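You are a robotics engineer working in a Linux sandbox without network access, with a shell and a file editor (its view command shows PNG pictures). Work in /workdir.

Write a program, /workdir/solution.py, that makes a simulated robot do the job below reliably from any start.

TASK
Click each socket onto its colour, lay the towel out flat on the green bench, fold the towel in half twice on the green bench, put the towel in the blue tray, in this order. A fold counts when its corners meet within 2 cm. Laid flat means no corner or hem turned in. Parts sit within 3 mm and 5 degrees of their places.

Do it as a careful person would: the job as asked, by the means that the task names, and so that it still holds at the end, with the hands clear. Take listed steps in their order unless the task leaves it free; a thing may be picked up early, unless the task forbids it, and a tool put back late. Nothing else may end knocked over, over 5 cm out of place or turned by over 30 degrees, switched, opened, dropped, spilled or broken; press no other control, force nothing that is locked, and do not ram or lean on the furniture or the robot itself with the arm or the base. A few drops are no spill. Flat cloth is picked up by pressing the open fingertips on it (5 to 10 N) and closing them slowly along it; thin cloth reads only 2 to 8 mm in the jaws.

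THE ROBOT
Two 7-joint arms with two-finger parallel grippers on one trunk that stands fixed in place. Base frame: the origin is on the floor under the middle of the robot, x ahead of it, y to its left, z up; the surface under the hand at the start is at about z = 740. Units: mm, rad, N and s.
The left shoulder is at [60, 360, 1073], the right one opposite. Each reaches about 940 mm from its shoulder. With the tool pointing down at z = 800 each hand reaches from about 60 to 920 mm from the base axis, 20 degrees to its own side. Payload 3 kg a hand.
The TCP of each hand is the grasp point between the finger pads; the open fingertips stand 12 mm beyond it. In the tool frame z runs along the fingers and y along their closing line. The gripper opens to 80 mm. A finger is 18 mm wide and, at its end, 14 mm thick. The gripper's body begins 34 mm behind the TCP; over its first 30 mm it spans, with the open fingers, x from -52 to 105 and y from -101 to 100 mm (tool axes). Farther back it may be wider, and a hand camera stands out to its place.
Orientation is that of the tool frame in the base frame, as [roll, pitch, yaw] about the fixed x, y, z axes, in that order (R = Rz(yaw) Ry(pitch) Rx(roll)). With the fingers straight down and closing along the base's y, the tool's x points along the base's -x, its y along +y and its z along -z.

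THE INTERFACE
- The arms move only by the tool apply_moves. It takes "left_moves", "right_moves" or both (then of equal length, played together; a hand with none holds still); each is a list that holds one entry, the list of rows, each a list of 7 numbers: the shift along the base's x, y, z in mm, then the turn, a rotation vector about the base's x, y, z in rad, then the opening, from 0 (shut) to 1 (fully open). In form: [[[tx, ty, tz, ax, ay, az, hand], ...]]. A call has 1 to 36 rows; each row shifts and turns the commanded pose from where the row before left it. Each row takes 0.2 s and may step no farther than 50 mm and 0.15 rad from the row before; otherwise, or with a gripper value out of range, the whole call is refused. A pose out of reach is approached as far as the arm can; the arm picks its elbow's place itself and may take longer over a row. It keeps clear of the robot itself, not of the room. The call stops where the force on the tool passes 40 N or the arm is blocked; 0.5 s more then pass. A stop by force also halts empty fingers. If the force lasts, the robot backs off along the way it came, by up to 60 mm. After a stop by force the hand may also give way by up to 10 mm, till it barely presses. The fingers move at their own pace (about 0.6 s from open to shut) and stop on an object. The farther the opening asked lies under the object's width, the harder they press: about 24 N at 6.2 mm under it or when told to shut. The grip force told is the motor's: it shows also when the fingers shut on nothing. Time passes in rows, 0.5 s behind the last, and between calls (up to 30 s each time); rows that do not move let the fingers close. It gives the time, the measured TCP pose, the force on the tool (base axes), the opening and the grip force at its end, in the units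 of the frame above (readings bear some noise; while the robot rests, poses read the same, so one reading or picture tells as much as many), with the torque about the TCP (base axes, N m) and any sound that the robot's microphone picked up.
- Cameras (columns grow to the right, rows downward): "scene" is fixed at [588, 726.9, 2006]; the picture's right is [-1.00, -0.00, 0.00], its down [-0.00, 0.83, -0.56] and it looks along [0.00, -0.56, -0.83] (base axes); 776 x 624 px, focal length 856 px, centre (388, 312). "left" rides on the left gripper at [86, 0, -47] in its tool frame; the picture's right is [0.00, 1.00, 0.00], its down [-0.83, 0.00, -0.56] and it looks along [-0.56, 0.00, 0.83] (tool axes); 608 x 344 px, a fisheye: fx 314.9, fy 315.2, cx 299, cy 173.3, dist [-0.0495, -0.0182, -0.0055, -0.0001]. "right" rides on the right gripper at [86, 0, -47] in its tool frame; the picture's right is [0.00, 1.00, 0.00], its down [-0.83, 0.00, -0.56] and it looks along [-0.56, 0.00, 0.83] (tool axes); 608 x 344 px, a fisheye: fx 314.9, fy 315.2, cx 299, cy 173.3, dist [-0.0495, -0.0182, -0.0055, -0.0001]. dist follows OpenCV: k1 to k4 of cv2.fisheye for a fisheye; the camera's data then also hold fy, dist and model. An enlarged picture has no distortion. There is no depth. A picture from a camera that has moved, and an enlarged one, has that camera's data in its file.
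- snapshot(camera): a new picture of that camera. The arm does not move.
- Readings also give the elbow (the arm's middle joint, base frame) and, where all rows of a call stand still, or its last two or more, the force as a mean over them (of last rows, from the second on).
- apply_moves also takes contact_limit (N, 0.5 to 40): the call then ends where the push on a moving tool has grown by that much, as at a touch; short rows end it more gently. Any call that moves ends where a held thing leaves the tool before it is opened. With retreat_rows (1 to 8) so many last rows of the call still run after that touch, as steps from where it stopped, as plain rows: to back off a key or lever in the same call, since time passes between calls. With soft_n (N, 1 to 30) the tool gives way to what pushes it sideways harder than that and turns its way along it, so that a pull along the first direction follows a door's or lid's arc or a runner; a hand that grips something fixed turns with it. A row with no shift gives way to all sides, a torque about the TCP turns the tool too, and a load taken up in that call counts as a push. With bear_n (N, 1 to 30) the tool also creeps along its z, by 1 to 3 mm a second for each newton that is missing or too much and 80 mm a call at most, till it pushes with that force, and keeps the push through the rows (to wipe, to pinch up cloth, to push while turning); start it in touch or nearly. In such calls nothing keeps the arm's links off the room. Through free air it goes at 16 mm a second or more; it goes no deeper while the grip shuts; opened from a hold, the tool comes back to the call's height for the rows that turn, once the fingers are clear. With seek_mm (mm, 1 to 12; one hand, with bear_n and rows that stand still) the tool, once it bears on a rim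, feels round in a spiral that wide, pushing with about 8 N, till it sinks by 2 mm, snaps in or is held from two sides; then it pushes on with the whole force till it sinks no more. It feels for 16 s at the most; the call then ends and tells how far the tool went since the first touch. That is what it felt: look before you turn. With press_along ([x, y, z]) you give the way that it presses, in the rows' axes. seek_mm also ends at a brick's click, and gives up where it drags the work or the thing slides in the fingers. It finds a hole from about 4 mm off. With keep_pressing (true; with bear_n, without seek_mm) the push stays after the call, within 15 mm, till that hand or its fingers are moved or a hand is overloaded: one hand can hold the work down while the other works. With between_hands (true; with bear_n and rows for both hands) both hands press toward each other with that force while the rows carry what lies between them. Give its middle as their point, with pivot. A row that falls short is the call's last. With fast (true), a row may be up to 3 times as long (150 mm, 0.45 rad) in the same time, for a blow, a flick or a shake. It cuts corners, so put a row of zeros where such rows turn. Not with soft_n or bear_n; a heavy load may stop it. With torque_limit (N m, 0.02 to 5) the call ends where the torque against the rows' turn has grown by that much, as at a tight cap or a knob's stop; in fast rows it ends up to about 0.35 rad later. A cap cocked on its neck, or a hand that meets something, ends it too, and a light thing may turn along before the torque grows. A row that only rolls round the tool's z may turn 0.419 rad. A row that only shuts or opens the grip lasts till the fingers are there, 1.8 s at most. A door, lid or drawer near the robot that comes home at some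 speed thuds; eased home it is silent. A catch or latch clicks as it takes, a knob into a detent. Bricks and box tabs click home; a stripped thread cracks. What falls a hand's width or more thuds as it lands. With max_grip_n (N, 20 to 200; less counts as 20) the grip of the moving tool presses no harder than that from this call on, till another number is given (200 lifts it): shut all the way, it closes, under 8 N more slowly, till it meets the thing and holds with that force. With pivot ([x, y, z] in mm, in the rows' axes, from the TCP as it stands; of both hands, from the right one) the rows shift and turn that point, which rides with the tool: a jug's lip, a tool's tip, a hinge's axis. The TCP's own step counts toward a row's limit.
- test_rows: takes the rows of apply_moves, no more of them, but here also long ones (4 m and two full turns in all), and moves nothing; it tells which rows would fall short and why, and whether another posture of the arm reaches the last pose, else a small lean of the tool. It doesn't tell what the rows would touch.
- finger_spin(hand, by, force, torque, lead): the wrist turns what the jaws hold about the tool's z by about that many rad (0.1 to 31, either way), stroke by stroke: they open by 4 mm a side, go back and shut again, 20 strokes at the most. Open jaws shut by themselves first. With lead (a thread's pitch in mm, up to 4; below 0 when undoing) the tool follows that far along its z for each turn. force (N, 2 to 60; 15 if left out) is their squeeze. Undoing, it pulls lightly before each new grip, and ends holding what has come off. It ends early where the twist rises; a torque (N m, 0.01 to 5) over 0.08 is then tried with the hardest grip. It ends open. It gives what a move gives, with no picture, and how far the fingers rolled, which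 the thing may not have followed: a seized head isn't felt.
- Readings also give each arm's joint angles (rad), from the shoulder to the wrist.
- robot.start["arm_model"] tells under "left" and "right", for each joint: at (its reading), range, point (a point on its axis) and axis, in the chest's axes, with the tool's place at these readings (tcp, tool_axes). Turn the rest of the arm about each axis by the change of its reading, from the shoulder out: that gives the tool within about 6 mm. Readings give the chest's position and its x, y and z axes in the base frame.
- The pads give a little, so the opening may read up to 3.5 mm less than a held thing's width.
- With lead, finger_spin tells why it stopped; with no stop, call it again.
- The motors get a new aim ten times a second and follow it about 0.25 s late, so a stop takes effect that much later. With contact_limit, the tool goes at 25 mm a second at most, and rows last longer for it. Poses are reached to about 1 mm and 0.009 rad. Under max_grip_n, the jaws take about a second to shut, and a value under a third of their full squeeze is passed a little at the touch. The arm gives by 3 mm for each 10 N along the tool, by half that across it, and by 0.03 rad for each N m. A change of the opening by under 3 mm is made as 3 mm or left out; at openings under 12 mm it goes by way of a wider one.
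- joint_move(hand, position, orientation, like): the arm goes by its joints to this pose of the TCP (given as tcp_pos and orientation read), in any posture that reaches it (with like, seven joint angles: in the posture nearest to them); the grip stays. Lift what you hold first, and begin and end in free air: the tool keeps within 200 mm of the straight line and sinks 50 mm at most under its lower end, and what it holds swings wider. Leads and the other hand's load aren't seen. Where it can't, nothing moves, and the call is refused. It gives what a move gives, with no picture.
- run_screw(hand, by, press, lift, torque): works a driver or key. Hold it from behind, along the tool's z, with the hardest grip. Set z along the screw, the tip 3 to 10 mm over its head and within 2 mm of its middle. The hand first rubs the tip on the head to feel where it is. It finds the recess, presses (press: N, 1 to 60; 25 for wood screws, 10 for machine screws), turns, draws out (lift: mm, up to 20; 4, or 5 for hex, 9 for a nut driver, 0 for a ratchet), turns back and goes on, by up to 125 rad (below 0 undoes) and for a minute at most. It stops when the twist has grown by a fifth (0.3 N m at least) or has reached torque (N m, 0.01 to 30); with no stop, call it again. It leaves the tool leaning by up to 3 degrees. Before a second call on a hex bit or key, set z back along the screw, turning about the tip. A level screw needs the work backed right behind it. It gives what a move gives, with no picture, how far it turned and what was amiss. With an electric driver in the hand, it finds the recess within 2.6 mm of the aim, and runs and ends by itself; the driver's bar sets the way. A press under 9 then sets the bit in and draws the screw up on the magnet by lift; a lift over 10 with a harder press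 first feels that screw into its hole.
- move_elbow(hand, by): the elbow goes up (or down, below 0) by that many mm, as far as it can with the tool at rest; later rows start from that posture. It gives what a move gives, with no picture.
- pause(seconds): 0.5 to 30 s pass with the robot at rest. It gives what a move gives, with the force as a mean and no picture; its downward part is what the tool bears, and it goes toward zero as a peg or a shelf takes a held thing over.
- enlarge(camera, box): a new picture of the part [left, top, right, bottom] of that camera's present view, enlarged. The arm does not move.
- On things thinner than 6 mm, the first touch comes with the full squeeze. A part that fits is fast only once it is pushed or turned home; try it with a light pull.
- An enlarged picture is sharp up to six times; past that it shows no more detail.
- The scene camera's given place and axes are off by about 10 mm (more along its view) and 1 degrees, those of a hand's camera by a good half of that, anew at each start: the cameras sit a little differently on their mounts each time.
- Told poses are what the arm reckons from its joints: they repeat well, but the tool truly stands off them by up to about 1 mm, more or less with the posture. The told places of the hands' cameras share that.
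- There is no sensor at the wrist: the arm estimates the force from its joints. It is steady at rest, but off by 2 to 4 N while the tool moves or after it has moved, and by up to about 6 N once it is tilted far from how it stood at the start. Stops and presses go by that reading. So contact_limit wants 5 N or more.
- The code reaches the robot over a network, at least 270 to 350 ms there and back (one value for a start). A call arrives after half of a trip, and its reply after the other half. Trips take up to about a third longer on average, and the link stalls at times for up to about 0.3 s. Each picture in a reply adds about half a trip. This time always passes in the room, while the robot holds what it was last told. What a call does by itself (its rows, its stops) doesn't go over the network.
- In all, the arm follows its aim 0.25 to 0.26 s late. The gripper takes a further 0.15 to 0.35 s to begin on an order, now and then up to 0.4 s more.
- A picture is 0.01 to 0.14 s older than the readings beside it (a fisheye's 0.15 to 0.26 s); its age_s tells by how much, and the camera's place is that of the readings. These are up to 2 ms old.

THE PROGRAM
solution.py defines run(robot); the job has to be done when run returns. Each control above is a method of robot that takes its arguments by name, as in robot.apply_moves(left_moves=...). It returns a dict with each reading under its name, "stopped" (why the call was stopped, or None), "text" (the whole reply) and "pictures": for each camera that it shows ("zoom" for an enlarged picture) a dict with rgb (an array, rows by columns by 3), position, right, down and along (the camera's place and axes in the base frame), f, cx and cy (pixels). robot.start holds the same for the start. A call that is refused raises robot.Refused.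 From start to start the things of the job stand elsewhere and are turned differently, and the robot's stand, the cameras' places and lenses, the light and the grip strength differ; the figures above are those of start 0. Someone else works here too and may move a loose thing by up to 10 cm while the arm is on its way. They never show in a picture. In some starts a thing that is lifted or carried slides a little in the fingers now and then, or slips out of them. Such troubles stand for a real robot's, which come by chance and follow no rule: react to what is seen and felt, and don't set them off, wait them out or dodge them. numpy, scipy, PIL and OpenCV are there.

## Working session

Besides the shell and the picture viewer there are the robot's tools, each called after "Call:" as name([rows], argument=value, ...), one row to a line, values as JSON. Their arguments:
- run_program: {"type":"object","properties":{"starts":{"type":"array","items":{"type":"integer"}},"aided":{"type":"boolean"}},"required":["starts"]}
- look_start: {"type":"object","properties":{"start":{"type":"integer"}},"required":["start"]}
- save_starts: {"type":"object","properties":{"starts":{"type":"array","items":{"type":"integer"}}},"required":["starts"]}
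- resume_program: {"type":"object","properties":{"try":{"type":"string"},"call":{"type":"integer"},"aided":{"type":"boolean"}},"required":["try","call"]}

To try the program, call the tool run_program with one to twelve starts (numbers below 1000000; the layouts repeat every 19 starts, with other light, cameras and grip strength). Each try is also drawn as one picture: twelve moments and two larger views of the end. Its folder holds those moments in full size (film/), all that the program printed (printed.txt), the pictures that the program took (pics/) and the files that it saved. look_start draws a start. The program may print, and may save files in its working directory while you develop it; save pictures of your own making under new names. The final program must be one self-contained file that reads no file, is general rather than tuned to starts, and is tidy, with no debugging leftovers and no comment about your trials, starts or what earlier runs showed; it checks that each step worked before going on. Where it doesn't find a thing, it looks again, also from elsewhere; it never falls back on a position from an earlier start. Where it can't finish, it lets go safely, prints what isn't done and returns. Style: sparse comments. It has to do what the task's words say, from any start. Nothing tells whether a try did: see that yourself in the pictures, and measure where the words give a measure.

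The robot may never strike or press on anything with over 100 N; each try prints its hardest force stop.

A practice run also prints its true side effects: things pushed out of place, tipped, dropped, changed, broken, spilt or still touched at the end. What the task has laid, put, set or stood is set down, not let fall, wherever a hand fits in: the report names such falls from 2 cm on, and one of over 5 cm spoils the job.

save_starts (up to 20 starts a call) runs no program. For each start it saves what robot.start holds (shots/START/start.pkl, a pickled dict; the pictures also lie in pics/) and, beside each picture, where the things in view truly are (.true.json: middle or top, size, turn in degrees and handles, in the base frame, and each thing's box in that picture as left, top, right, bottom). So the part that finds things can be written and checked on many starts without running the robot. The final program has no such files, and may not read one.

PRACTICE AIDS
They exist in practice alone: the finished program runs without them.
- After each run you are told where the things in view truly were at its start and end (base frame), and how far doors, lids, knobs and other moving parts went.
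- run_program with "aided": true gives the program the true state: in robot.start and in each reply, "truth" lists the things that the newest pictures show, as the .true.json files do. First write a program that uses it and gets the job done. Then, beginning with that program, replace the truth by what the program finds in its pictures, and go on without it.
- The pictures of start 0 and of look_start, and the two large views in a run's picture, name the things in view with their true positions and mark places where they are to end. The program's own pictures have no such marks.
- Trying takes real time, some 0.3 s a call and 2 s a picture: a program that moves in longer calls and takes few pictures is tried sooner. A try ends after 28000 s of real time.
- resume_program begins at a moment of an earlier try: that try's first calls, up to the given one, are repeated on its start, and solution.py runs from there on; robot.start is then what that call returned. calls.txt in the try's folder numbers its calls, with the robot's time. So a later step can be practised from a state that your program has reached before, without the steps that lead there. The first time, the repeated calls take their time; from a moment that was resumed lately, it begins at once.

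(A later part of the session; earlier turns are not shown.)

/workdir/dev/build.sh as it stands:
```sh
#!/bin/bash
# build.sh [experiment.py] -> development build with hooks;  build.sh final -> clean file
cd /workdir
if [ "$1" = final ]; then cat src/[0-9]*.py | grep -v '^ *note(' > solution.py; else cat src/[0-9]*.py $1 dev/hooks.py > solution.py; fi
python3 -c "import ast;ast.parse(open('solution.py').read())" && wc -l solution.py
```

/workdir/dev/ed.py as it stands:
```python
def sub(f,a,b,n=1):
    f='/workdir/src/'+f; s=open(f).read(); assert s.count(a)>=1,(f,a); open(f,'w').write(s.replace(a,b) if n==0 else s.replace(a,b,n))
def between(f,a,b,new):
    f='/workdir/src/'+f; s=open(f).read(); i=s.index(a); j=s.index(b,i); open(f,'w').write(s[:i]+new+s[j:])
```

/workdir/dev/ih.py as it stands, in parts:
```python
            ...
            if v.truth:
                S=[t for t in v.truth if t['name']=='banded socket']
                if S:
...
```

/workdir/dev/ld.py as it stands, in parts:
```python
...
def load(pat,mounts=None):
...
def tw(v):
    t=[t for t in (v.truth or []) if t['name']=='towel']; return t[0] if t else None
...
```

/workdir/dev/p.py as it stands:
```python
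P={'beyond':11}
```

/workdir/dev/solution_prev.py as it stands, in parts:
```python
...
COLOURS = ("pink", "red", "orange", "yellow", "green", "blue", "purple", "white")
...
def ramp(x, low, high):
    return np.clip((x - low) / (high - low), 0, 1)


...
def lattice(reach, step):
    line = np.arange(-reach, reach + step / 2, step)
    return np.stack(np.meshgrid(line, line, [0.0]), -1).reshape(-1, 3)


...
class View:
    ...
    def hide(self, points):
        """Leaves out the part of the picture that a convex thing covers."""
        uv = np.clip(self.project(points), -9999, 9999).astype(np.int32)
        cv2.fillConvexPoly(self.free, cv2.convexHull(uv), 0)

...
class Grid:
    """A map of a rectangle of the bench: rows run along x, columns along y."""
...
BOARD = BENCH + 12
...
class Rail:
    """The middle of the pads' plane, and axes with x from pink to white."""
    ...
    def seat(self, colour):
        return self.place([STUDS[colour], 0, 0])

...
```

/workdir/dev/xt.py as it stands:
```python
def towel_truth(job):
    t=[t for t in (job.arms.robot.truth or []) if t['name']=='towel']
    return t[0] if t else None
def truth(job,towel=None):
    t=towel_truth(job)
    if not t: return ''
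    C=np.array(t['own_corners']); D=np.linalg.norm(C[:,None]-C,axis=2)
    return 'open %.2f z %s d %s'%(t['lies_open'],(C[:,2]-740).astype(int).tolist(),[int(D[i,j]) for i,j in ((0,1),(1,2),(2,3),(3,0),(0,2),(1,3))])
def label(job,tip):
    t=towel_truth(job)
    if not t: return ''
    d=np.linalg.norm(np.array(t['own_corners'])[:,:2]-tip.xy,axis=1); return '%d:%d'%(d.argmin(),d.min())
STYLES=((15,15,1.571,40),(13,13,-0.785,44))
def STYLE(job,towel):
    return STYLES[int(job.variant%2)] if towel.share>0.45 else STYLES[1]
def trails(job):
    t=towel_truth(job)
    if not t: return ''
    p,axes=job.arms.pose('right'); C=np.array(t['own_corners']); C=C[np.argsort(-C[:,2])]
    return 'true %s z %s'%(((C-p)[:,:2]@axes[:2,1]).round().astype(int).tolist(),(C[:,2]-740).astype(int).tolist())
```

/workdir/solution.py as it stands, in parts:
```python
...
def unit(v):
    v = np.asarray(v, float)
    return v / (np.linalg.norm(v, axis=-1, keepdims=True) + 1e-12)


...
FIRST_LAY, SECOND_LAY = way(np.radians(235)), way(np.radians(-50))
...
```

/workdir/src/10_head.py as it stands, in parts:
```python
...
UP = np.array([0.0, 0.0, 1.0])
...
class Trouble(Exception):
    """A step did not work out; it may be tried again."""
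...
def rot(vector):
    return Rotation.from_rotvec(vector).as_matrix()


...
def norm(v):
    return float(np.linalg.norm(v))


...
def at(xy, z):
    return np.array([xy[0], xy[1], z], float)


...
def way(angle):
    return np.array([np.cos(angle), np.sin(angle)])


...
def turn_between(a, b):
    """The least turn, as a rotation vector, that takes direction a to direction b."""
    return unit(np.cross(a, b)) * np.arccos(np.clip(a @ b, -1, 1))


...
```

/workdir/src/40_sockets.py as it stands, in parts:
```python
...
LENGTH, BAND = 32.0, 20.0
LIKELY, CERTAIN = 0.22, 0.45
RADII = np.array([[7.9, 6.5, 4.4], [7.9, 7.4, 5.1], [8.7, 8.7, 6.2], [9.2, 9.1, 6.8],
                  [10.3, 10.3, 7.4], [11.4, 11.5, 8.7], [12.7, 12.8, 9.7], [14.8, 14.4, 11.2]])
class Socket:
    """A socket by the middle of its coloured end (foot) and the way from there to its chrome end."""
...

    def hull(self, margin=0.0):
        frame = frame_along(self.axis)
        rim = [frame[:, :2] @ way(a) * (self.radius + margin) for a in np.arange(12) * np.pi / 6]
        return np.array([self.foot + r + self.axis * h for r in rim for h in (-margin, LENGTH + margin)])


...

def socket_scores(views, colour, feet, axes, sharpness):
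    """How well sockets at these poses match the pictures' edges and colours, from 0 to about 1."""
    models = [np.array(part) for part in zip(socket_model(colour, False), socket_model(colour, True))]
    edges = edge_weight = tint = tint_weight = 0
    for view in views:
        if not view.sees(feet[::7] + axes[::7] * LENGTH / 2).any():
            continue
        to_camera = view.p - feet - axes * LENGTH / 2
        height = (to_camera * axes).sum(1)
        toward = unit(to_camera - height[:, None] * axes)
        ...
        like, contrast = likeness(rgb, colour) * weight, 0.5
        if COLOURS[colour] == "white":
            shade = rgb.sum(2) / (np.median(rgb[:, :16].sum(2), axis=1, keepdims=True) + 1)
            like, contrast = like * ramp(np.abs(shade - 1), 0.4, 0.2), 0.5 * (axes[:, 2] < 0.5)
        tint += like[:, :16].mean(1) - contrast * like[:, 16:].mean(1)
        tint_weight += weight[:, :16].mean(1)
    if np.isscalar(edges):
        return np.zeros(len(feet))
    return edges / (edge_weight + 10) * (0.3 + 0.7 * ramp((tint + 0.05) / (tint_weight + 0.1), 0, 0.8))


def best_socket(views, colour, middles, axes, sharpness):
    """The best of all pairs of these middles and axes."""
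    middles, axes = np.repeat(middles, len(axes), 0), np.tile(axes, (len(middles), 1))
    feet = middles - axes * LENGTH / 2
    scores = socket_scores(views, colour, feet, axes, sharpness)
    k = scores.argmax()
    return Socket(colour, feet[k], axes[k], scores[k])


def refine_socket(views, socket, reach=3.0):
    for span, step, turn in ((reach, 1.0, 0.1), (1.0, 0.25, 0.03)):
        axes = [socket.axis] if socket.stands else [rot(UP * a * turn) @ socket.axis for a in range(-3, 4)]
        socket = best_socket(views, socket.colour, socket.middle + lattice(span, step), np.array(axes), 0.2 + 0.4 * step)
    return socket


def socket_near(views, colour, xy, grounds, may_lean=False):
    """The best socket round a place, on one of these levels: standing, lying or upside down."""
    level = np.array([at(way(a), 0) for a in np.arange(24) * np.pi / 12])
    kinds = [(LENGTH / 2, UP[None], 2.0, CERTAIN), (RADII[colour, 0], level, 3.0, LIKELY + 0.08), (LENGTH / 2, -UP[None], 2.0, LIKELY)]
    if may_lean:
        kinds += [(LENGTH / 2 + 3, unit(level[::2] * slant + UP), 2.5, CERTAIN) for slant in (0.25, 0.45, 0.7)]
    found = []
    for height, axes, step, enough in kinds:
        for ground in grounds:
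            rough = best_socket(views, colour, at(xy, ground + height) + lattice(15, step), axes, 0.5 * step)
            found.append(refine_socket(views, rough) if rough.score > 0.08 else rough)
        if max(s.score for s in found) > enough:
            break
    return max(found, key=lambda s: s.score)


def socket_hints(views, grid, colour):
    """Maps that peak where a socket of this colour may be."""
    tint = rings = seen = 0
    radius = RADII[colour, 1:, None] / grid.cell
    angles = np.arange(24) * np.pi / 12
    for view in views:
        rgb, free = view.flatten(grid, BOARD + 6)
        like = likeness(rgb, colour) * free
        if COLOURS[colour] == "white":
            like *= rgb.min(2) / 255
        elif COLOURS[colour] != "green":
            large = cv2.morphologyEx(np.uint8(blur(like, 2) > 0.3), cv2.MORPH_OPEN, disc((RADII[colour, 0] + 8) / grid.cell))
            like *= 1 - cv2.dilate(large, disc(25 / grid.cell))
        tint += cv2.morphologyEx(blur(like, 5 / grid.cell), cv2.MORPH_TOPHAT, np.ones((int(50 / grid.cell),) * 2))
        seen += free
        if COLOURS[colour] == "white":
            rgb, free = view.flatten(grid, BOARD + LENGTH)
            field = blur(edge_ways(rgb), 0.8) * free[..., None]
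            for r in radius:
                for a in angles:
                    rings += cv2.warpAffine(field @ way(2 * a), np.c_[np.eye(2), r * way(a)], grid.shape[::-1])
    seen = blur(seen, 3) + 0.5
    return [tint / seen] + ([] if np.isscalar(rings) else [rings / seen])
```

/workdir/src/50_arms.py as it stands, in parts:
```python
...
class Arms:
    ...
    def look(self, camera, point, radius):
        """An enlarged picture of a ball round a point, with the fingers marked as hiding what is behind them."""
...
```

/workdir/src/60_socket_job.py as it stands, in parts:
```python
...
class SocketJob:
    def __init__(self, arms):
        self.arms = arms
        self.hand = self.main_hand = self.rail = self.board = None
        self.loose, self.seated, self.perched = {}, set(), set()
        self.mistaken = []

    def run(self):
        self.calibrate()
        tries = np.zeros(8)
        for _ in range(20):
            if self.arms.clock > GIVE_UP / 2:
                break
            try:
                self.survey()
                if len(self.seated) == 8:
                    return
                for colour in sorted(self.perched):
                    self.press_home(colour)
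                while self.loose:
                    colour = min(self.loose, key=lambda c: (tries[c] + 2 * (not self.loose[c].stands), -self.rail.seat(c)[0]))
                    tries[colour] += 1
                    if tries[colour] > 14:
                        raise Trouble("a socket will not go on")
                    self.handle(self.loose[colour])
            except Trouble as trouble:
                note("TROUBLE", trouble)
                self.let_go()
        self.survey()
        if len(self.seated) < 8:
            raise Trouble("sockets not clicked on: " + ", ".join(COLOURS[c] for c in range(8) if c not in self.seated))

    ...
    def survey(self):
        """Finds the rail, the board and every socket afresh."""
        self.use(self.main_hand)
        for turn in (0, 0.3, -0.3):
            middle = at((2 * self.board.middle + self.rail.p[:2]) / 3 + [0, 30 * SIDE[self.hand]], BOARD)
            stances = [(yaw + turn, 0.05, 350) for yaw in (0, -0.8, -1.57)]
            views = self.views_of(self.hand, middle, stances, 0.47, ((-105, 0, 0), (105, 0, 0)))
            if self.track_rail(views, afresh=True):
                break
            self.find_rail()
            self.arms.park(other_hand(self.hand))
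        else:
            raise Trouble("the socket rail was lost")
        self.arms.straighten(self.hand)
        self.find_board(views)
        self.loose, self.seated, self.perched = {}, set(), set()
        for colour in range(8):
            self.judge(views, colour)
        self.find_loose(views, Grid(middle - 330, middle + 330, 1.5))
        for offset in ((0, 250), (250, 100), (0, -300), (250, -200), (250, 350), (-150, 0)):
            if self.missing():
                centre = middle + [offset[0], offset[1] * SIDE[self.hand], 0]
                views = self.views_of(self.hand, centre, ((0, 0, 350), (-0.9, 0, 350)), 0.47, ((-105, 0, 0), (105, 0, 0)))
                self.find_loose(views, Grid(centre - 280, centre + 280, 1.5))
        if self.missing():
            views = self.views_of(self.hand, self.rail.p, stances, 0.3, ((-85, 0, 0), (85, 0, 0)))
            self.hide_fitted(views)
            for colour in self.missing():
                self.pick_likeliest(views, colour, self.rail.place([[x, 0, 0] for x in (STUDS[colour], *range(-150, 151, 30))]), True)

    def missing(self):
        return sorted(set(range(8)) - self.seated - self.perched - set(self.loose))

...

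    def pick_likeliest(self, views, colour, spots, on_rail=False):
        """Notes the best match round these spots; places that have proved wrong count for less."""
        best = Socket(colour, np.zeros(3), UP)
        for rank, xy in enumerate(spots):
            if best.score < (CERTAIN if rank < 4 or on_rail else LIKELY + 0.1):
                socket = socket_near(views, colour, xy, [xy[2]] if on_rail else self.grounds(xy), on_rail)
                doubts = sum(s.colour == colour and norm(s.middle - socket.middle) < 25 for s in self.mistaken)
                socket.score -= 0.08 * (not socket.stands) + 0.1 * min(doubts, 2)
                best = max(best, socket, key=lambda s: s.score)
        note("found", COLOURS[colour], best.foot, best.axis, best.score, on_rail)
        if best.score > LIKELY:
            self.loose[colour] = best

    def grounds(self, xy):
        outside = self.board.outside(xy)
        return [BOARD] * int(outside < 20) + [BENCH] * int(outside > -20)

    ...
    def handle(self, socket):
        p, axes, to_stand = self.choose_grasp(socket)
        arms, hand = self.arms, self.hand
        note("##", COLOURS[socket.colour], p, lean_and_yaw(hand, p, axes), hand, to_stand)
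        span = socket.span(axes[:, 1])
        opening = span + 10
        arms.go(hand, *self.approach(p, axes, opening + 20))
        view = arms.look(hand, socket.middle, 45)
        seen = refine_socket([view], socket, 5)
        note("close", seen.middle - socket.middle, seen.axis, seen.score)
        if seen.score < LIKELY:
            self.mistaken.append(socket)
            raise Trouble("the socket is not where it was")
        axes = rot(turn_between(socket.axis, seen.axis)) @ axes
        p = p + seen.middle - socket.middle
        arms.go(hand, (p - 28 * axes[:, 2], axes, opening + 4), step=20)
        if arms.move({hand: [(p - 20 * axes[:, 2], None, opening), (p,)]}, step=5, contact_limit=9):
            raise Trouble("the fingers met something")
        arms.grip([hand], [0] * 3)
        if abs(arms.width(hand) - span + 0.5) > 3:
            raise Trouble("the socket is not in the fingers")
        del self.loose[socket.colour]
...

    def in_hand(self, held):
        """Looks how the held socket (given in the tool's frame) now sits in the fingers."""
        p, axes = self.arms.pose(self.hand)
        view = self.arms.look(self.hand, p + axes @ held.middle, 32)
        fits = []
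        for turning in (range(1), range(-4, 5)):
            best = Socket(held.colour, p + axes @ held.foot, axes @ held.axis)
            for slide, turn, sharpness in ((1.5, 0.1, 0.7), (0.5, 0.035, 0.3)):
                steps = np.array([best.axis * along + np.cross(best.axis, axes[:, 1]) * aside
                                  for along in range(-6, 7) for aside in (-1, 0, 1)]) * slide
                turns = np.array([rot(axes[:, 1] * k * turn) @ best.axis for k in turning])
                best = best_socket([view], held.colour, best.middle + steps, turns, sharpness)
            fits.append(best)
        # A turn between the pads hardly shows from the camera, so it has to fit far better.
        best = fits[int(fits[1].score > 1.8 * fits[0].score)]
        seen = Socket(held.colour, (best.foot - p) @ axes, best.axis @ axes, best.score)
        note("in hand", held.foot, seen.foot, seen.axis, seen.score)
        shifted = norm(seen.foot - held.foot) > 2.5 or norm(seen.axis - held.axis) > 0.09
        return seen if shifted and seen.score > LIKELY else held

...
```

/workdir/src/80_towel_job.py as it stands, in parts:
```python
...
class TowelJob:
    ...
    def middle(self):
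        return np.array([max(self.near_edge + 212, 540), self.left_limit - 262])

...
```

```bash
cd /workdir; grep -n 'on_hem(' runs/078_start437/solution.py runs/089_*/solution.py | head -8 | cut -c1-230; python3 dev/f1.py '078_*' | tail -4; python3 dev/f1.py '089_*' | tail -1; python3 dev/pk.py '089_*' all; cat dev/f1.py
```

```text
runs/078_start437/solution.py:1924:    def on_hem(self, hand, towel, side, inside, lean=0.0):
runs/078_start437/solution.py:1932:            station = {hand: self.on_hem(hand, towel, near - SIDE[hand], 11) for hand in HANDS}
runs/078_start437/solution.py:1969:            station = {"left": self.on_hem("left", strip, spine + 2, 14, 0.2), "right": self.on_hem("right", strip, spine, 13, 0.06)}
runs/089_start457/solution.py:1933:    def on_hem(self, hand, towel, side, facing, inside, lean=0.0):
runs/089_start457/solution.py:1941:            station = {hand: self.on_hem(hand, towel, near - SIDE[hand], towel.normals[near], 11) for hand in HANDS}
runs/089_start457/solution.py:1979:            station = {"left": self.on_hem("left", strip, spine + 2, facing, 14, 0.2),
runs/089_start457/solution.py:1980:                       "right": self.on_hem("right", strip, spine, facing, 13, 0.06)}
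runs/089_start458/solution.py:1933:    def on_hem(self, hand, towel, side, facing, inside, lean=0.0):
449 top-bottom outward [0. 5.] along [-1. -3.]
451 top-bottom outward [2. 1.] along [-2.  0.]
454 top-bottom outward [2. 2.] along [-3. -6.]
[ 2.35  3.25 -0.16 -2.6 ] [2.71 3.95 2.2  2.7 ]
[ 3.31  4.91  1.42 -3.04] [2.06 2.4  3.77 1.92]
457 135 (4.40) u [-4  7  4 -7] v [ 0 -2 -4  5] z [7 2 1 1] max 16 pairs 14 [189 185 186 185] [5 5 4 3]
      tray u [-4  3  0  0] v [-2 -2 -2  6] z [10  8  7  5] max 10 pairs 10 [196 152 162 162] [10  5 20  3]
458 111 (3.70) u [ 119  119 -118 -120] v [ 62  60 -64 -58] z [ 3  1  1 13] max 342 pairs 340 [158 363 297 241] [  9   1 129  26]
458 155 (3.70) u [ -6  12   6 -12] v [ 5 -8 -5  8] z [5 2 1 1] max 29 pairs 23 [189 183 188 197] [14  8  5  5]
460 98 (4.00) u [ 0  3  3 -7] v [ 0 -2 -2  4] z [9 3 1 1] max 12 pairs 12 [192 186 187 188] [6 5 4 5]
      tray u [-1  0  0  0] v [0 0 0 1] z [12  8  7  5] max 7 pairs 7 [191 166 176 136] [6 2 4 1]
461 112 (3.60) u [  2   7   4 -13] v [ 2 -2 -3  3] z [3 2 1 1] max 20 pairs 18 [190 180 186 186] [5 6 4 3]
      tray u [  1   4   6 -10] v [ 0 -1 -5  5] z [9 7 6 5] max 17 pairs 17 [196 152 167 137] [10  3  0  0]
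461 156 (4.30) u [ -1   8   3 -10] v [ 1 -4 -3  7] z [5 1 1 1] max 20 pairs 16 [194 183 186 185] [9 4 3 3]
      tray u [ 0  2 -1 -2] v [-1 -2 -2  4] z [10  8  7  5] max 7 pairs 7 [199 157 169 136] [11  4 14  1]
465 113 (3.60) u [-1  5  4 -7] v [-2 -2  0  4] z [18  3  1  1] max 18 pairs 18 [193 179 187 183] [5 3 3 6]
      tray u [-3  0  1  1] v [-1 -1 -1  4] z [18  8  6  5] max 14 pairs 14 [196 164 171 173] [ 7  4  5 16]
468 129 (4.20) u [  5   6   2 -13] v [-2 -3 -2  7] z [12  3  2  1] max 23 pairs 23 [193 181 184 182] [8 2 4 1]
      tray u [  4   5   2 -11] v [-4 -4 -2 11] z [15  8  7  5] max 23 pairs 23 [199 138 160 159] [14 12  7  5]
469 184 (3.50) u [ 2  5  1 -9] v [ 1 -2  0  1] z [5 4 3 1] max 14 pairs 11 [189 184 185 185] [4 4 3 5]
      tray u [ 1  2 -2 -1] v [-2 -2  2  2] z [11  8  7  5] max 7 pairs 7 [195 163 169 163] [ 9  4  1 13]
471 161 (5.50) u [  4   8   4 -16] v [ 0 -4 -2  6] z [2 1 1 1] max 25 pairs 21 [192 182 186 183] [5 3 3 2]
      tray u [-15   8   6   2] v [ -2 -14   3  13] z [11 10  7  5] max 27 pairs 25 [181 182 188 188] [7 7 5 3]
472 143 (4.10) u [  8   6   3 -16] v [ 0 -3 -6  9] z [8 2 1 1] max 26 pairs 26 [193 180 184 191] [8 7 0 3]
      tray u [-3 -3  4  3] v [ 0  0 -5  5] z [15  7  6  5] max 13 pairs 12 [193 165 180 187] [6 2 1 9]
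473 98 (2.10) (1.50) (2.90) u [ 172  173 -174 -171] v [-2 -4  2  4] z [7 1 1 2] max 359 pairs 359 [204 267 200 383] [42  1  1 33]
473 138 (5.50) u [  4   5   3 -12] v [ 4 -6 -3  5] z [3 2 1 1] max 20 pairs 16 [192 180 186 182] [4 8 2 2]
      tray u [-31 -11  25  17] v [ -1 -16   6  12] z [24 37  4  1] max 59 pairs 55 [170 235 189 194] [ 6 10  6  8]
474 101 (4.50) u [ 1  4  4 -8] v [ 3  0 -5  3] z [6 5 3 1] max 14 pairs 14 [192 177 184 180] [3 4 3 4]
      tray u [-12   5   6   2] v [ 1  1 -4  2] z [10  9  7  6] max 19 pairs 17 [186 177 179 190] [1 6 1 7]
exec(open('/workdir/dev/ld.py').read())
import re
def one(run,n): return load(f'{run}/v{n:03d}_*')[0]
def corners(run,n): return np.array(tw(one(run,n))['own_corners'])
R=[]
for d in sorted(glob.glob('/workdir/runs/'+sys.argv[1])):
    run=os.path.basename(d); last=0; flat=None
    for l in open(d+'/log.txt'):
        m=re.search(r' v(\d+)_',l)
        if m: last=int(m.group(1))
        if l.startswith('## fold 1'): flat=last
        if l.startswith('STATE') and flat:
            C0=corners(run,flat); C=corners(run,last); flat=None; B=np.argsort(C0[:,0])[:2]; T=np.argsort(C0[:,0])[2:]
            B=B[np.argsort(C[B,0])]; T=T[np.argsort(C[T,0])]; a=unit(C[B[1],:2]-C[B[0],:2]); b=across(a); b*=np.sign(b@-FIRST_LAY)
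            r=[(C[T[i],:2]-C[B[i],:2])@w for w in (b,a) for i in (0,1)]
            if np.abs(r).max()<30: R.append(r)
            print(run[9:],'top-bottom outward',np.round(r[:2]),'along',np.round(r[2:]))
print(np.mean(R,0),np.std(R,0))
```

```bash
cd /workdir; sed -n 1933,1938p runs/089_start457/solution.py | cut -c1-200; grep -n 'BIAS' runs/089_start457/solution.py | head -3; cat > dev/pb.py <<'E'
exec(open('/workdir/dev/ld.py').read())
import re
def one(run,n): return load(f'{run}/v{n:03d}_*')[0]
def corners(run,n): return np.array(tw(one(run,n))['own_corners'])
for pat in sys.argv[1:]:
  R=[]
  for d in sorted(glob.glob('/workdir/runs/'+pat)):
    run=os.path.basename(d); L=open(d+'/log.txt').read().split('\n'); last=0; st=None
    for i,l in enumerate(L):
        m=re.search(r' v(\d+)_',l)
        if m: last=int(m.group(1))
        if l.startswith('## fold 1'): flat=last; st=None
        if l.startswith('## fold 2'):
            C0=corners(run,flat); C=corners(run,last); B=np.argsort(C0[:,0])[:2]; T=np.argsort(C0[:,0])[2:]
            B=B[np.argsort(C[B,0])]; T=T[np.argsort(C[T,0])]; st=1; S=C; a=unit(C[B[1],:2]-C[B[0],:2]); P={}; n=0
        if st and l.startswith(('pinched','arch')):
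            h='r' if l[0]=='p' else 'l'; P[h]=np.array(eval(re.search(r'\(%s (\[.*?\])'%h,L[i-1]).group(1)))[:2]; n+=1
        if st and l.startswith('STATE'):
            st=None
            if n!=2: continue
            C=corners(run,last); o=[T[0],B[0],B[1],T[1]]; u=-SECOND_LAY; U=(C[o,:2]-C[o,:2].mean(0))@u
            if np.abs(U).max()>30: continue
            r=[*((S[o,:2]-S[:,:2].mean(0))@a),(P['l']-S[:,:2].mean(0))@a,(P['r']-S[:,:2].mean(0))@a,*U]; R.append(r); print(run,np.round(r))
  print(pat,np.mean(R,0),np.std(R,0))
E
python3 dev/pb.py '078_*' '089_*' '099_*'
```

```text
    def on_hem(self, hand, towel, side, facing, inside, lean=0.0):
        """A pose that pinches a pleat square to a side, at its middle; the half that is to lie beneath gets a little more."""
        out = towel.normals[side % 4]
        return self.pressing(hand, towel.on_side(side) - inside * out - 1.5 * facing, heading(-out), 60, -lean)

    def fold_once(self, towel):
078_start437 [-184. -185.  185.  184.    1.    2.   -1.    4.    2.   -5.]
078_start438 [-183. -186.  184.  185.   -1.    1.    0.    7.    2.   -9.]
078_start440 [-182. -187.  187.  181.    0.    1.    1.    7.    4.  -11.]
078_start441 [-182. -184.  185.  181.   -0.    0.   -1.    5.    7.  -10.]
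078_start443 [-186. -186.  186.  186.   -2.   -0.    2.    5.    5.  -12.]
078_start444 [-185. -183.  186.  181.   -1.   -3.    1.    4.    4.  -10.]
078_start445 [-184. -185.  186.  183.    1.   -3.    0.    3.    2.   -6.]
078_start445 [-186. -183.  183.  185.    2.    1.    2.    5.   -0.   -7.]
078_start448 [-185. -185.  188.  183.    0.    2.    5.    5.    5.  -15.]
078_start451 [-186. -185.  185.  186.   -1.    2.    3.    7.    3.  -12.]
078_start454 [-187. -184.  189.  182.    2.    1.    4.    6.    4.  -14.]
078_* [-184.52 -184.72  185.83  183.42    0.04    0.29    1.52    5.16    3.31   -9.99] [1.6  1.08 1.61 1.69 1.18 1.82 1.99 1.12 1.83 3.17]
089_start457 [-180. -186.  184.  182.   -3.   -2.   -4.    7.    5.   -8.]
089_start458 [-182. -186.  186.  182.   -1.   -3.   -7.   13.    7.  -13.]
089_start460 [-186. -185.  187.  184.   -3.   -3.   -0.    4.    4.   -7.]
089_start461 [-184. -185.  186.  183.   -3.   -1.    2.    7.    5.  -13.]
089_start461 [-183. -188.  187.  184.   -1.   -2.   -2.    8.    4.  -10.]
089_start465 [-185. -184.  186.  183.   -2.   -3.   -1.    5.    4.   -8.]
089_start468 [-184. -184.  186.  182.   -1.    1.    5.    7.    2.  -14.]
089_start469 [-186. -186.  188.  184.   -0.   -2.    2.    6.    1.   -9.]
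089_start471 [-182. -186.  186.  182.   -0.   -2.    4.    8.    4.  -17.]
089_start472 [-188. -183.  188.  182.    0.    1.    8.    6.    4.  -17.]
089_start473 [-187. -182.  188.  182.   -2.   -1.    4.    6.    3.  -13.]
089_start474 [-184. -186.  185.  185.   -2.   -1.    0.    4.    4.   -9.]
089_* [-184.28 -185.08  186.44  182.93   -1.5    -1.53    0.89    6.73    3.83  -11.46] [2.2  1.62 1.15 1.04 1.18 1.24 3.92 2.46 1.29 3.43]
099_start477 [-188. -185.  188.  185.   -2.   -1.   -5.    8.   13.  -15.]
099_start477 [-184. -184.  185.  183.   -2.   -4.    2.    5.    1.   -8.]
099_start481 [-186. -186.  188.  185.   -2.   -3.    2.    7.    5.  -15.]
099_start483 [-184. -184.  186.  183.   -2.    1.    3.    5.    3.  -12.]
099_start485 [-185. -186.  187.  183.   -3.   -5.    6.    6.    3.  -15.]
099_start486 [-187. -185.  188.  185.   -3.   -4.    2.    5.    3.   -9.]
099_start489 [-185. -185.  187.  183.   -1.   -2.    5.    7.    1.  -12.]
099_start490 [-186. -184.  189.  182.   -1.    1.    5.    6.    3.  -14.]
099_start492 [-183. -186.  187.  182.   -6.   -4.   -4.    6.    6.   -7.]
099_start497 [-185. -184.  186.  183.   -1.   -3.    3.    4.    2.   -9.]
099_* [-185.24 -184.94  186.93  183.25   -2.28   -2.42    1.84    5.9     3.94  -11.68] [1.5  0.82 0.94 1.15 1.42 1.94 3.56 1.29 3.25 2.93]
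```

```bash
cd /workdir; cat > dev/jj.py <<'E'
import pickle,glob,re,sys,numpy as np
np.set_printoptions(precision=2,suppress=True,linewidth=170)
for d in sorted(glob.glob('/workdir/runs/'+sys.argv[1])):
    last=0; L=open(d+'/log.txt').read().split('\n')
    for i,l in enumerate(L):
        m=re.search(r' v(\d+)_',l)
        if m: last=int(m.group(1))
        if l.startswith('## fold 2'):
            J=[]
            for k in (1,3):
                g=glob.glob(d+'/v%03d_*'%(last+k))
                if g: n=pickle.load(open(g[0],'rb'))['now']; J.append(np.array(n['left_joint angles'])[:3])
            txt=' '.join(L[i:i+30]); print(d[-12:],*J,'LIMIT' if 'at its end' in txt else '')
E
python3 dev/jj.py '099_*'; python3 dev/jj.py '089_*';  python3 dev/jj.py '078_*'; cat dev/go.sh dev/x43.py; grep -c 'at its end' runs/099_*/log.txt runs/089_*/log.txt | tr '\n' ' '
```

```text
099_start477 [0.42 0.85 0.46] [0.55 0.96 0.29] 
099_start477 [0.69 0.78 0.14] [0.62 1.   0.07] 
099_start481 [0.33 0.81 0.42] [0.35 0.67 0.36] 
099_start483 [0.24 0.74 0.46] [0.22 0.59 0.45] 
099_start485 [0.38 0.71 0.39] [0.37 0.68 0.35] 
099_start486 [0.29 0.85 0.5 ] [0.33 0.72 0.46] 
099_start489 [0.22 0.77 0.56] [0.24 0.7  0.56] 
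099_start490 [0.25 0.73 0.43] [0.22 0.56 0.42] 
099_start492 [0.25 0.58 0.3 ] [0.21 0.4  0.25] 
099_start497 [0.22 0.78 0.58] [0.26 0.75 0.58] 
099_start497 [0.33 0.75 0.46] [ 2.85 -1.25 -1.59] LIMIT
089_start457 [0.73 0.78 0.08] [0.62 0.96 0.04] 
089_start457 [0.29 0.9  0.61] 
089_start458 [ 0.93  0.77 -0.14] [ 0.7   0.96 -0.18] 
089_start458 [0.42 0.85 0.45] [0.48 1.03 0.58] 
089_start460 [0.49 0.68 0.03] [ 0.43  0.49 -0.03] 
089_start461 [0.3  0.83 0.39] [0.34 0.71 0.34] 
089_start461 [0.61 0.79 0.03] [ 0.61  0.69 -0.14] 
089_start465 [0.64 0.67 0.02] [ 0.57  0.54 -0.07] 
089_start468 [0.48 0.64 0.01] [ 0.42  0.46 -0.06] 
089_start469 [0.39 0.65 0.11] [0.31 0.45 0.09] 
089_start471 [0.14 0.77 0.55] [0.13 0.58 0.56] 
089_start472 [0.42 0.58 0.23] [0.37 0.47 0.15] 
089_start473 [0.28 0.57 0.28] [0.2  0.4  0.27] 
089_start473 [0.49 0.56 0.06] [ 0.47  0.38 -0.08] 
089_start474 [0.55 0.69 0.22] [0.5  0.68 0.14] 
078_start437 [0.33 0.76 0.46] [0.36 0.73 0.41] 
078_start438 [0.43 0.81 0.43] [0.48 0.89 0.37] 
078_start440 [0.36 0.74 0.42] [0.36 0.68 0.37] 
078_start441 [0.25 0.72 0.3 ] [0.21 0.53 0.28] 
078_start441 [0.14 0.74 0.41] [0.12 0.54 0.41] 
078_start443 [0.41 0.77 0.33] [0.41 0.67 0.27] 
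078_start444 [0.07 1.01 0.74] [0.2  0.83 0.7 ] 
078_start445 [0.21 0.77 0.49] [0.19 0.61 0.51] 
078_start445 [0.47 0.7  0.21] [0.43 0.56 0.15] 
078_start448 [0.36 0.82 0.42] [0.38 0.72 0.37] 
078_start449 [0.2  0.68 0.29] [0.14 0.47 0.3 ] 
078_start449 [0.24 0.67 0.25] [0.19 0.47 0.25] 
078_start449 [0.3  0.67 0.19] [0.26 0.46 0.14] 
078_start451 [0.28 0.73 0.48] [0.28 0.66 0.46] 
078_start454 [ 0.59  0.58 -0.04] [ 0.54  0.39 -0.16] 
#!/bin/bash
cd /workdir; echo "P=$1" > dev/p.py; cat dev/xt.py dev/st${3:-451}.py dev/p.py dev/${2:-x41}.py > dev/t.py; dev/build.sh dev/t.py
HARD_CAP=2000
ORDER=[2,1,0,3]
def C4(job): return np.array(towel_truth(job)['own_corners'])[ORDER]
def ends(job,tag,facing,out):
    C=C4(job); note(tag,'L4-L3 u %.1f v %.1f  L1-L2 u %.1f v %.1f'%((C[0]-C[1])[:2]@-facing,(C[0]-C[1])[:2]@out,(C[3]-C[2])[:2]@facing,(C[3]-C[2])[:2]@out),'inner %.0f'%norm(C[1]-C[2]),'z',(C[:,2]-740).astype(int).tolist(),[job.arms.width(h) for h in HANDS])
def pk(job,tag,u,v):
    C=C4(job); Q=C[:,:2]-C[:,:2].mean(0); D=np.linalg.norm(C[:,None]-C,axis=2)
    note(tag,'u',(Q@u).round().astype(int).tolist(),'v',(Q@v).round().astype(int).tolist(),'z',(C[:,2]-740).astype(int).tolist(),'max %d'%D.max())
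def see(job,hand,point,r=60): job.arms.look(hand,point,r)
def run(robot):
    arms,job=restore(robot); strip=stub(job); note('VARIANT',P); g=P.get
    spine=strip.facing(FIRST_LAY); facing=strip.normals[(spine+1)%4]; out=strip.normals[(spine+2)%4]
    def hem(hand,side,inside,lean,shift):
        o=strip.normals[side%4]; return job.pressing(hand,strip.on_side(side)-inside*o+shift*facing,heading(-o),60,-lean)
    station={'left':hem('left',spine+2,g('inside',14),g('lean',0.2),g('ls',0)),'right':hem('right',spine,g('rin',13),0.06,g('rs',0))}
    stations=job.fold_stations(station,facing,edge_course(np.array([job.near_edge-48,job.middle[1]+137]),SECOND_LAY))
    sp={'right':station['right']}; h=station['left'][0]; W=g('W',52)
    job.touch(sp,W); ends(job,'STEP flat',facing,out); job.pinch(sp,W,widths=HELD_DOUBLE); ends(job,'STEP pinch',facing,out)
    p,axes=station['right']
    for o,t,tl in g('tent',((11,64,0.05),)):
        job.carry({'right':(p+at(o*out,t),rot(at(-tl*across(out),0))@axes)},step=15); ends(job,'STEP tent',facing,out); see(job,'left',at(h,755))
    a=g('above',5); w=g('open',76)
    arms.go('left',(at(h,BENCH+65),station['left'][1],w),(h+(a+15)*UP,),(h+a*UP,),step=15); see(job,'left',at(h,755))
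    for lo,hi in g('stages',((w,0),)):
        gaps=[*np.arange(lo,hi,-g('rate',8)),hi]+[0,0]*(hi==0); n=len(gaps)
        arms.play({'left':[[*(g('creep',0)*facing/n),g('rise',0)/n,0,0,0,x/80] for x in gaps]})
        if hi==0: job.tighten(['left'])
        ends(job,'STEP gap %d'%hi,facing,out); see(job,'left',at(h,755))
    if g('stop'): return
    job.carry(*stations[:9]); pk(job,'STEP hang',np.array([1.,0]),np.array([0,1.]))
    u=-SECOND_LAY; v=across(SECOND_LAY)
    job.carry(*stations[9:],step=20); pk(job,'STEP laid',u,v)
    job.release(HANDS,SECOND_LAY); pk(job,'BENCH',u,v); see(job,'left',at(C4(job).mean(0)[:2]-120*u,745),110)
runs/099_start477/log.txt:0 runs/099_start481/log.txt:0 runs/099_start482/log.txt:0 runs/099_start483/log.txt:0 runs/099_start485/log.txt:0 runs/099_start486/log.txt:0 runs/099_start488/log.txt:0 runs/099_start489/log.txt:0 runs/099_start490/log.txt:0 runs/099_start492/log.txt:0 runs/099_start494/log.txt:1 runs/099_start497/log.txt:6 runs/089_start457/log.txt:4 runs/089_start458/log.txt:0 runs/089_start460/log.txt:0 runs/089_start461/log.txt:0 runs/089_start465/log.txt:0 runs/089_start466/log.txt:0 runs/089_start468/log.txt:0 runs/089_start469/log.txt:0 runs/089_start471/log.txt:0 runs/089_start472/log.txt:0 runs/089_start473/log.txt:0 runs/089_start474/log.txt:1 
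```

```bash
cd /workdir; cp -r src src_bak_ctx12; cat > /tmp/e1.py <<'E'
exec(open('/workdir/dev/ed.py').read())
f='40_sockets.py'
sub(f,'def socket_scores(views, colour, feet, axes, sharpness):','def socket_scores(views, colour, feet, axes, sharpness, by_colour):')
sub(f,'(0.3 + 0.7 * ramp((tint + 0.05) / (tint_weight + 0.1), 0, 0.8))','(1 - by_colour * ramp((tint + 0.05) / (tint_weight + 0.1), 0.8, 0))')
sub(f,'def best_socket(views, colour, middles, axes, sharpness):','def best_socket(views, colour, middles, axes, sharpness, by_colour=0.7):')
sub(f,'socket_scores(views, colour, feet, axes, sharpness)\n    k','socket_scores(views, colour, feet, axes, sharpness, by_colour)\n    k')
sub(f,'def refine_socket(views, socket, reach=3.0):','def refine_socket(views, socket, reach=3.0, by_colour=0.7):')
sub(f,'''axes = [socket.axis] if socket.stands else [rot(UP * a * turn) @ socket.axis for a in range(-3, 4)]
        socket = best_socket(views, socket.colour, socket.middle + lattice(span, step), np.array(axes), 0.2 + 0.4 * step)''',
'''axes = np.array([socket.axis] if abs(socket.axis[2]) > 0.7 else [rot(UP * a * turn) @ socket.axis for a in range(-3, 4)])
        socket = best_socket(views, socket.colour, socket.middle + lattice(span, step), axes, 0.2 + 0.4 * step, by_colour)''')
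between(f,'def socket_near(','def socket_hints','''def socket_near(views, colour, xy, grounds, may_lean=False, mistaken=()):
    """The best socket round a place, on one of these levels: standing, upside down or lying.

    Poses that have proved wrong count for less.
    """
    level = np.array([at(way(a), 0) for a in np.arange(24) * np.pi / 12])
    kinds = [(LENGTH / 2, UP[None], 2.0, CERTAIN + 0.15), (LENGTH / 2, -UP[None], 2.0, CERTAIN), (RADII[colour, 0], level, 3.0, LIKELY + 0.08)]
    if may_lean:
        kinds += [(LENGTH / 2 + 3, unit(level[::2] * slant + UP), 2.5, CERTAIN) for slant in (0.25, 0.45, 0.7)]
    found = []
    for height, axes, step, enough in kinds:
        for ground in grounds:
            socket = best_socket(views, colour, at(xy, ground + height) + lattice(15, step), axes, 0.5 * step)
            socket = refine_socket(views, socket) if socket.score > 0.08 else socket
            doubts = sum(s.colour == colour and norm(s.middle - socket.middle) < 25 and s.axis @ socket.axis > 0.8 for s in mistaken)
            socket.score -= 0.1 * min(doubts, 2)
            found.append(socket)
        if max(s.score for s in found) > enough:
            break
    return max(found, key=lambda s: s.score)


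''')
f='60_socket_job.py'
between(f,'    def pick_likeliest','        note("found"','''    def find_stacked(self, views, bases):
        """A socket that slips out of the fingers can come to rest on top of another."""
        for base in bases:
            for colour in self.missing() if base.stands else ():
                socket = socket_near(views, colour, base.foot, [base.foot[2] + LENGTH], mistaken=self.mistaken)
                note("stacked", COLOURS[colour], socket.foot, socket.axis, socket.score)
                if socket.score > CERTAIN - 0.05:
                    self.loose[colour] = socket

    def pick_likeliest(self, views, colour, spots, on_rail=False):
        best = Socket(colour, np.zeros(3), UP)
        for rank, xy in enumerate(spots):
            if best.score < (CERTAIN if rank < 4 or on_rail else LIKELY + 0.1):
                socket = socket_near(views, colour, xy, [xy[2]] if on_rail else self.grounds(xy), on_rail, self.mistaken)
                socket.score -= 0.08 * (not socket.stands)
                best = max(best, socket, key=lambda s: s.score)
''')
sub(f,'''        self.loose, self.seated, self.perched = {}, set(), set()
        for colour in range(8):''','''        before, self.loose, self.seated, self.perched = self.loose, {}, set(), set()
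        for colour in range(8):''')
sub(f,'''Grid(middle - 330, middle + 330, 1.5))
''','''Grid(middle - 330, middle + 330, 1.5))
        self.find_stacked(views, [*{**before, **self.loose}.values(), *map(self.on_stud, self.seated)])
''')
sub(f,'''                    colour = min(self.loose, key=lambda c: (tries[c] + 2 * (not self.loose[c].stands), -self.rail.seat(c)[0]))
''','''                    colour = min(self.loose, key=lambda c: (tries[c] + self.loose[c].delay(), -self.rail.seat(c)[0]))
''')
sub('40_sockets.py','''    def hull(self, margin=0.0):
        frame''','''    def delay(self):
        """One that rests on another is taken first, and one that has to be stood up last."""
        return 2 * (not self.stands) - 4 * (self.middle[2] > BOARD + LENGTH + 6)

    def hull(self, margin=0.0):
        frame''')
E
python3 /tmp/e1.py; cat dev/ed.py
cat > dev/cl.py <<'E'
exec(open('/workdir/dev/ld.py').read())
import re
def note(*a): pass
def one(run,n): return load(f'{run}/v{n:03d}_*')[0]
R=[]
for d in sorted(glob.glob('/workdir/runs/'+sys.argv[1])):
    run=os.path.basename(d); S={}; last=0; cnt={}
    for l in open(d+'/log.txt'):
        m=re.search(r' v(\d+)_',l)
        if m: last=int(m.group(1))
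        w=l.split()
        if w[0]=='found' and float(w[4])>0.22: S[w[1]]=Socket(COLOURS.index(w[1]),np.array(eval(w[2])),unit(eval(w[3])))
        if w[0]=='##' and w[1] in COLOURS: c=w[1]
        if w[0]=='stands': S[c]=Socket(COLOURS.index(c),np.array(eval(w[1])),unit(eval(w[2])))
        if w[0]=='close' and (float(w[3])<0.42 or not S[c].stands):
            cnt[c]=cnt.get(c,0)+1
            if cnt[c]>4: continue
            v=one(run,last); T=[t for t in v.truth if t['name']=='banded socket']; t=min(T,key=lambda t:norm(t['centre']-S[c].middle))
            r=[refine_socket([v],S[c],5,k) for k in (0.7,0.35,0)]
            print(run[9:],c,'stands' if S[c].stands else 'lies','true off %.0f tilt %d'%(norm(t['centre']-S[c].middle),t['tilt']),np.array([x.score for x in r]),'err',np.array([norm(x.middle-t['centre']) for x in r]))
E
python3 dev/cl.py '099_*'
```

```text
def sub(f,a,b,n=1):
    f='/workdir/src/'+f; s=open(f).read(); assert s.count(a)>=1,(f,a); open(f,'w').write(s.replace(a,b) if n==0 else s.replace(a,b,n))
def between(f,a,b,new):
    f='/workdir/src/'+f; s=open(f).read(); i=s.index(a); j=s.index(b,i); open(f,'w').write(s[:i]+new+s[j:])
477 white stands true off 1 tilt 0 [0.4  0.45 0.5 ] err [0.38 0.38 0.38]
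477 yellow stands true off 45 tilt 0 [0.   0.01 0.01] err [43.1 43.1 43.1]
477 purple lies true off 1 tilt 90 [0.46 0.52 0.58] err [1.95 2.24 2.24]
477 purple lies true off 2 tilt 90 [0.32 0.32 0.32] err [1.58 1.58 1.58]
481 white lies true off 3 tilt 90 [0.18 0.25 0.33] err [6.62 3.88 4.12]
481 white lies true off 3 tilt 90 [0.32 0.38 0.43] err [3.02 3.22 3.03]
482 blue stands true off 56 tilt 0 [0.02 0.03 0.05] err [61.62 61.62 61.62]
482 pink stands true off 1 tilt 0 [0.09 0.11 0.12] err [2.17 2.17 2.17]
482 pink stands true off 2 tilt 0 [0.1  0.11 0.13] err [2.14 1.79 1.79]
482 orange stands true off 48 tilt 0 [0.04 0.05 0.06] err [46.78 48.07 48.07]
482 pink stands true off 2 tilt 0 [0.11 0.12 0.13] err [1.92 1.92 1.92]
482 pink stands true off 2 tilt 0 [0.09 0.1  0.12] err [1.84 1.5  1.5 ]
483 yellow stands true off 75 tilt 0 [0.02 0.04 0.06] err [76.99 76.99 76.99]
483 orange lies true off 1 tilt 90 [0.48 0.49 0.5 ] err [2.5  2.75 2.75]
485 yellow stands true off 45 tilt 0 [0.02 0.03 0.05] err [37.49 37.49 37.49]
485 green stands true off 1 tilt 0 [0.37 0.44 0.5 ] err [2.25 2.21 2.21]
485 white stands true off 2 tilt 0 [0.35 0.41 0.49] err [1.64 1.64 1.98]
485 red lies true off 1 tilt 92 [0.43 0.43 0.43] err [1.35 1.35 1.35]
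486 white stands true off 68 tilt 0 [0.1  0.11 0.11] err [65.35 65.35 65.35]
486 purple lies true off 1 tilt 90 [0.36 0.42 0.51] err [2.68 1.61 1.63]
486 orange lies true off 1 tilt 90 [0.5  0.5  0.51] err [2.53 2.53 2.29]
488 white lies true off 71 tilt 90 [0.02 0.02 0.03] err [69.7 69.7 69.7]
488 green lies true off 1 tilt 90 [0.19 0.28 0.36] err [1.73 1.19 0.68]
488 white lies true off 1 tilt 90 [0.38 0.39 0.39] err [1.32 1.44 1.44]
488 green lies true off 1 tilt 90 [0.2  0.28 0.36] err [1.33 0.81 0.81]
488 green lies true off 1 tilt 90 [0.21 0.29 0.38] err [0.89 0.83 0.83]
488 green lies true off 1 tilt 90 [0.19 0.25 0.33] err [4.12 1.14 1.14]
489 pink stands true off 60 tilt 0 [0.02 0.03 0.05] err [57.97 57.97 57.97]
492 white stands true off 1 tilt 0 [0.34 0.42 0.5 ] err [0.35 0.6  0.63]
492 purple lies true off 1 tilt 90 [0.55 0.56 0.56] err [2.49 2.25 2.25]
492 red lies true off 205 tilt 0 [0.04 0.05 0.06] err [210.63 210.63 210.63]
494 white lies true off 2 tilt 90 [0.52 0.52 0.52] err [1.68 1.68 1.68]
494 white lies true off 1 tilt 90 [0.32 0.35 0.39] err [0.96 0.96 1.04]
494 white stands true off 2 tilt 180 [0.15 0.21 0.26] err [0.92 0.92 0.92]
494 white stands true off 2 tilt 180 [0.16 0.21 0.27] err [1.21 1.21 1.33]
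497 white stands true off 1 tilt 0 [0.36 0.42 0.49] err [1.32 1.46 1.66]
497 green stands true off 3 tilt 0 [0.34 0.4  0.45] err [3.27 3.27 3.27]
497 orange lies true off 2 tilt 90 [0.48 0.48 0.48] err [2.48 2.48 2.48]
497 orange lies true off 1 tilt 90 [0.48 0.48 0.49] err [6.12 6.12 6.12]
```

```bash
cd /workdir; cat > /tmp/e2.py <<'E'
exec(open('/workdir/dev/ed.py').read())
f='60_socket_job.py'
between(f,'        view = arms.look(hand, socket.middle, 45)','        axes = rot(turn_between(socket.axis, seen.axis))','''        seen = self.confirm(socket)
''')
sub(f,'''    def in_hand(self, held):''','''    def confirm(self, socket):
        """Looks at a socket from close by, going by its edges alone: chrome mirrors the colours round it."""
        view = self.arms.look(self.hand, socket.middle, 45)
        seen = refine_socket([view], socket, 5, 0.0)
        flipped = refine_socket([view], Socket(socket.colour, socket.foot + LENGTH * socket.axis, -socket.axis), 5, 0.0)
        note("close", seen.middle - socket.middle, seen.axis, seen.score, flipped.score)
        if seen.score < max(LIKELY, flipped.score - 0.05):
            self.mistaken.append(socket)
            raise Trouble("the socket is not where it was")
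        return seen

    def in_hand(self, held):''')
E
python3 /tmp/e2.py
cat > dev/cl.py <<'E'
exec(open('/workdir/dev/ld.py').read())
import re
def note(*a): pass
def one(run,n): return load(f'{run}/v{n:03d}_*')[0]
R=[]
for d in sorted(glob.glob('/workdir/runs/'+sys.argv[1])):
    run=os.path.basename(d); S={}; last=0; cnt={}
    for l in open(d+'/log.txt'):
        m=re.search(r' v(\d+)_',l)
        if m: last=int(m.group(1))
        w=l.split()
        if not w: continue
        if w[0]=='found' and float(w[4])>0.22: S[w[1]]=Socket(COLOURS.index(w[1]),np.array(eval(w[2])),unit(eval(w[3])))
        if w[0]=='##' and w[1] in COLOURS: c=w[1]
        if w[0]=='stands': S[c]=Socket(COLOURS.index(c),np.array(eval(w[1])),unit(eval(w[2])))
        if w[0]=='close':
            cnt[c]=cnt.get(c,0)+1
            if cnt[c]>4: continue
            v=one(run,last); T=[t for t in v.truth if t['name']=='banded socket']; t=min(T,key=lambda t:norm(t['centre']-S[c].middle)); s=S[c]
            if norm(t['centre']-S[c].middle)>8: continue
            r=[refine_socket([v],x,5,0) for x in (s,Socket(s.colour,s.foot+LENGTH*s.axis,-s.axis))]
            R.append(r[0].score-r[1].score)
            if not s.stands or R[-1]<0.17 or r[0].score<0.4: print(run[9:],c,'stands' if S[c].stands else 'lies','tilt %d'%(t['tilt']),np.array([x.score for x in r]))
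print(len(R),np.percentile(R,[5,25,50]))
E
python3 dev/cl.py '099_*' &
cat > /tmp/t2.py <<'E'
exec(open('/workdir/dev/ld.py').read())
t=time.time()
vs=load('099_start494/v05[9]*')+load('099_start494/v06[0-4]*')
s=socket_near(vs,7,np.array([484,188.]),[BOARD]); print(s.foot,s.axis,s.score,time.time()-t)
vs=load('099_start482/v04[7-9]*')+load('099_start482/v05[0-2]*')
rail=Rail(np.array([556.6,156.0,766]),rot([0,0,np.radians(-7.3)]))
for v in vs: v.hide(rail.hull())
for c in (0,1,2,3):
  for xy in ([555.4,209],[563,237.5],[681,207]):
    t=time.time(); s=socket_near(vs,c,np.array(xy),[BOARD+LENGTH]); print(c,s.foot,s.axis,s.score,time.time()-t)
for run in ('099_start482','099_start477','099_start497','099_start492'):
  vs=load(run+'/v01[7-9]*')+load(run+'/v02[0-2]*')
  for t in vs[0].truth:
    if t['name']=='banded socket' and t['tilt']<5 and t['size'][0]>=24:
      c={24:5,26:6,30:7}[int(t['size'][0])]; m=np.array(t['centre'])
      print(run,c,[round(refine_socket(vs,Socket(c,m-16*k*UP,k*UP)).score,2) for k in (1,-1)])
E
python3 /tmp/t2.py; wait
```

```text
[484.25 188.25 784.  ] [-0. -0. -1.] 0.4979201765898088 0.7151989936828613
0 [555.4 211.  784. ] [0. 0. 1.] 0.1603619693329654 0.9155147075653076
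0 [552.86 219.05 791.9 ] [0.26 0.97 0.  ] 0.06666201877204712 0.3759880065917969
0 [658.   193.14 791.9 ] [0.5  0.87 0.  ] 0.043518817109764046 0.3016927242279053
1 [556.15 211.25 784.  ] [0. 0. 1.] 0.17231704941687864 0.21253681182861328
1 [564.14 249.95 791.9 ] [-0.26 -0.97  0.  ] 0.056875613049897134 0.2547163963317871
1 [679.86 208.   791.9 ] [-0.87  0.5   0.  ] 0.05378637100753145 0.2030942440032959
2 [556.9 211.  784. ] [0. 0. 1.] 0.644909741800496 0.027190446853637695
2 [556.87 216.83 792.7 ] [0.1  0.99 0.  ] 0.10963347965675485 0.40793919563293457
2 [658.   193.14 792.7 ] [0.5  0.87 0.  ] 0.04091678796366457 0.22078704833984375
3 [556.9  210.75 784.  ] [0. 0. 1.] 0.19489106343890392 0.2861757278442383
3 [560.  218.5 793.2] [0. 1. 0.] 0.052548005309435084 0.24804067611694336
3 [658.   193.14 793.2 ] [0.5  0.87 0.  ] 0.03774842973612078 0.21283674240112305
099_start482 5 [np.float64(0.67), np.float64(0.2)]
099_start482 6 [np.float64(0.57), np.float64(0.18)]
099_start482 7 [np.float64(0.67), np.float64(0.24)]
099_start477 5 [np.float64(0.57), np.float64(0.2)]
099_start477 7 [np.float64(0.66), np.float64(0.45)]
099_start497 5 [np.float64(0.44), np.float64(0.16)]
099_start497 6 [np.float64(0.41), np.float64(0.19)]
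099_start497 7 [np.float64(0.59), np.float64(0.27)]
099_start492 5 [np.float64(0.25), np.float64(0.12)]
099_start492 7 [np.float64(0.46), np.float64(0.21)]
477 purple lies tilt 90 [0.58 0.39]
477 purple lies tilt 90 [0.32 0.18]
481 white lies tilt 90 [0.33 0.24]
481 white lies tilt 90 [0.43 0.28]
482 red stands tilt 0 [0.5  0.34]
482 pink stands tilt 0 [0.12 0.12]
482 pink stands tilt 0 [0.13 0.13]
482 pink stands tilt 0 [0.13 0.13]
482 pink stands tilt 0 [0.12 0.12]
483 orange lies tilt 90 [0.5  0.31]
485 red lies tilt 92 [0.43 0.26]
486 purple lies tilt 90 [0.51 0.32]
486 orange lies tilt 90 [0.51 0.35]
488 red stands tilt 0 [0.49 0.36]
488 green lies tilt 90 [0.36 0.24]
488 white lies tilt 90 [0.39 0.23]
488 green lies tilt 90 [0.36 0.23]
488 green lies tilt 90 [0.38 0.24]
488 green lies tilt 90 [0.33 0.23]
492 purple lies tilt 90 [0.56 0.32]
492 red stands tilt 0 [0.47 0.3 ]
494 white lies tilt 90 [0.52 0.42]
494 white lies tilt 90 [0.39 0.26]
494 white stands tilt 180 [0.26 0.35]
494 white stands tilt 180 [0.27 0.36]
497 red stands tilt 0 [0.5  0.36]
497 orange lies tilt 90 [0.48 0.32]
497 orange lies tilt 90 [0.49 0.35]
121 [0.08 0.19 0.25]
```

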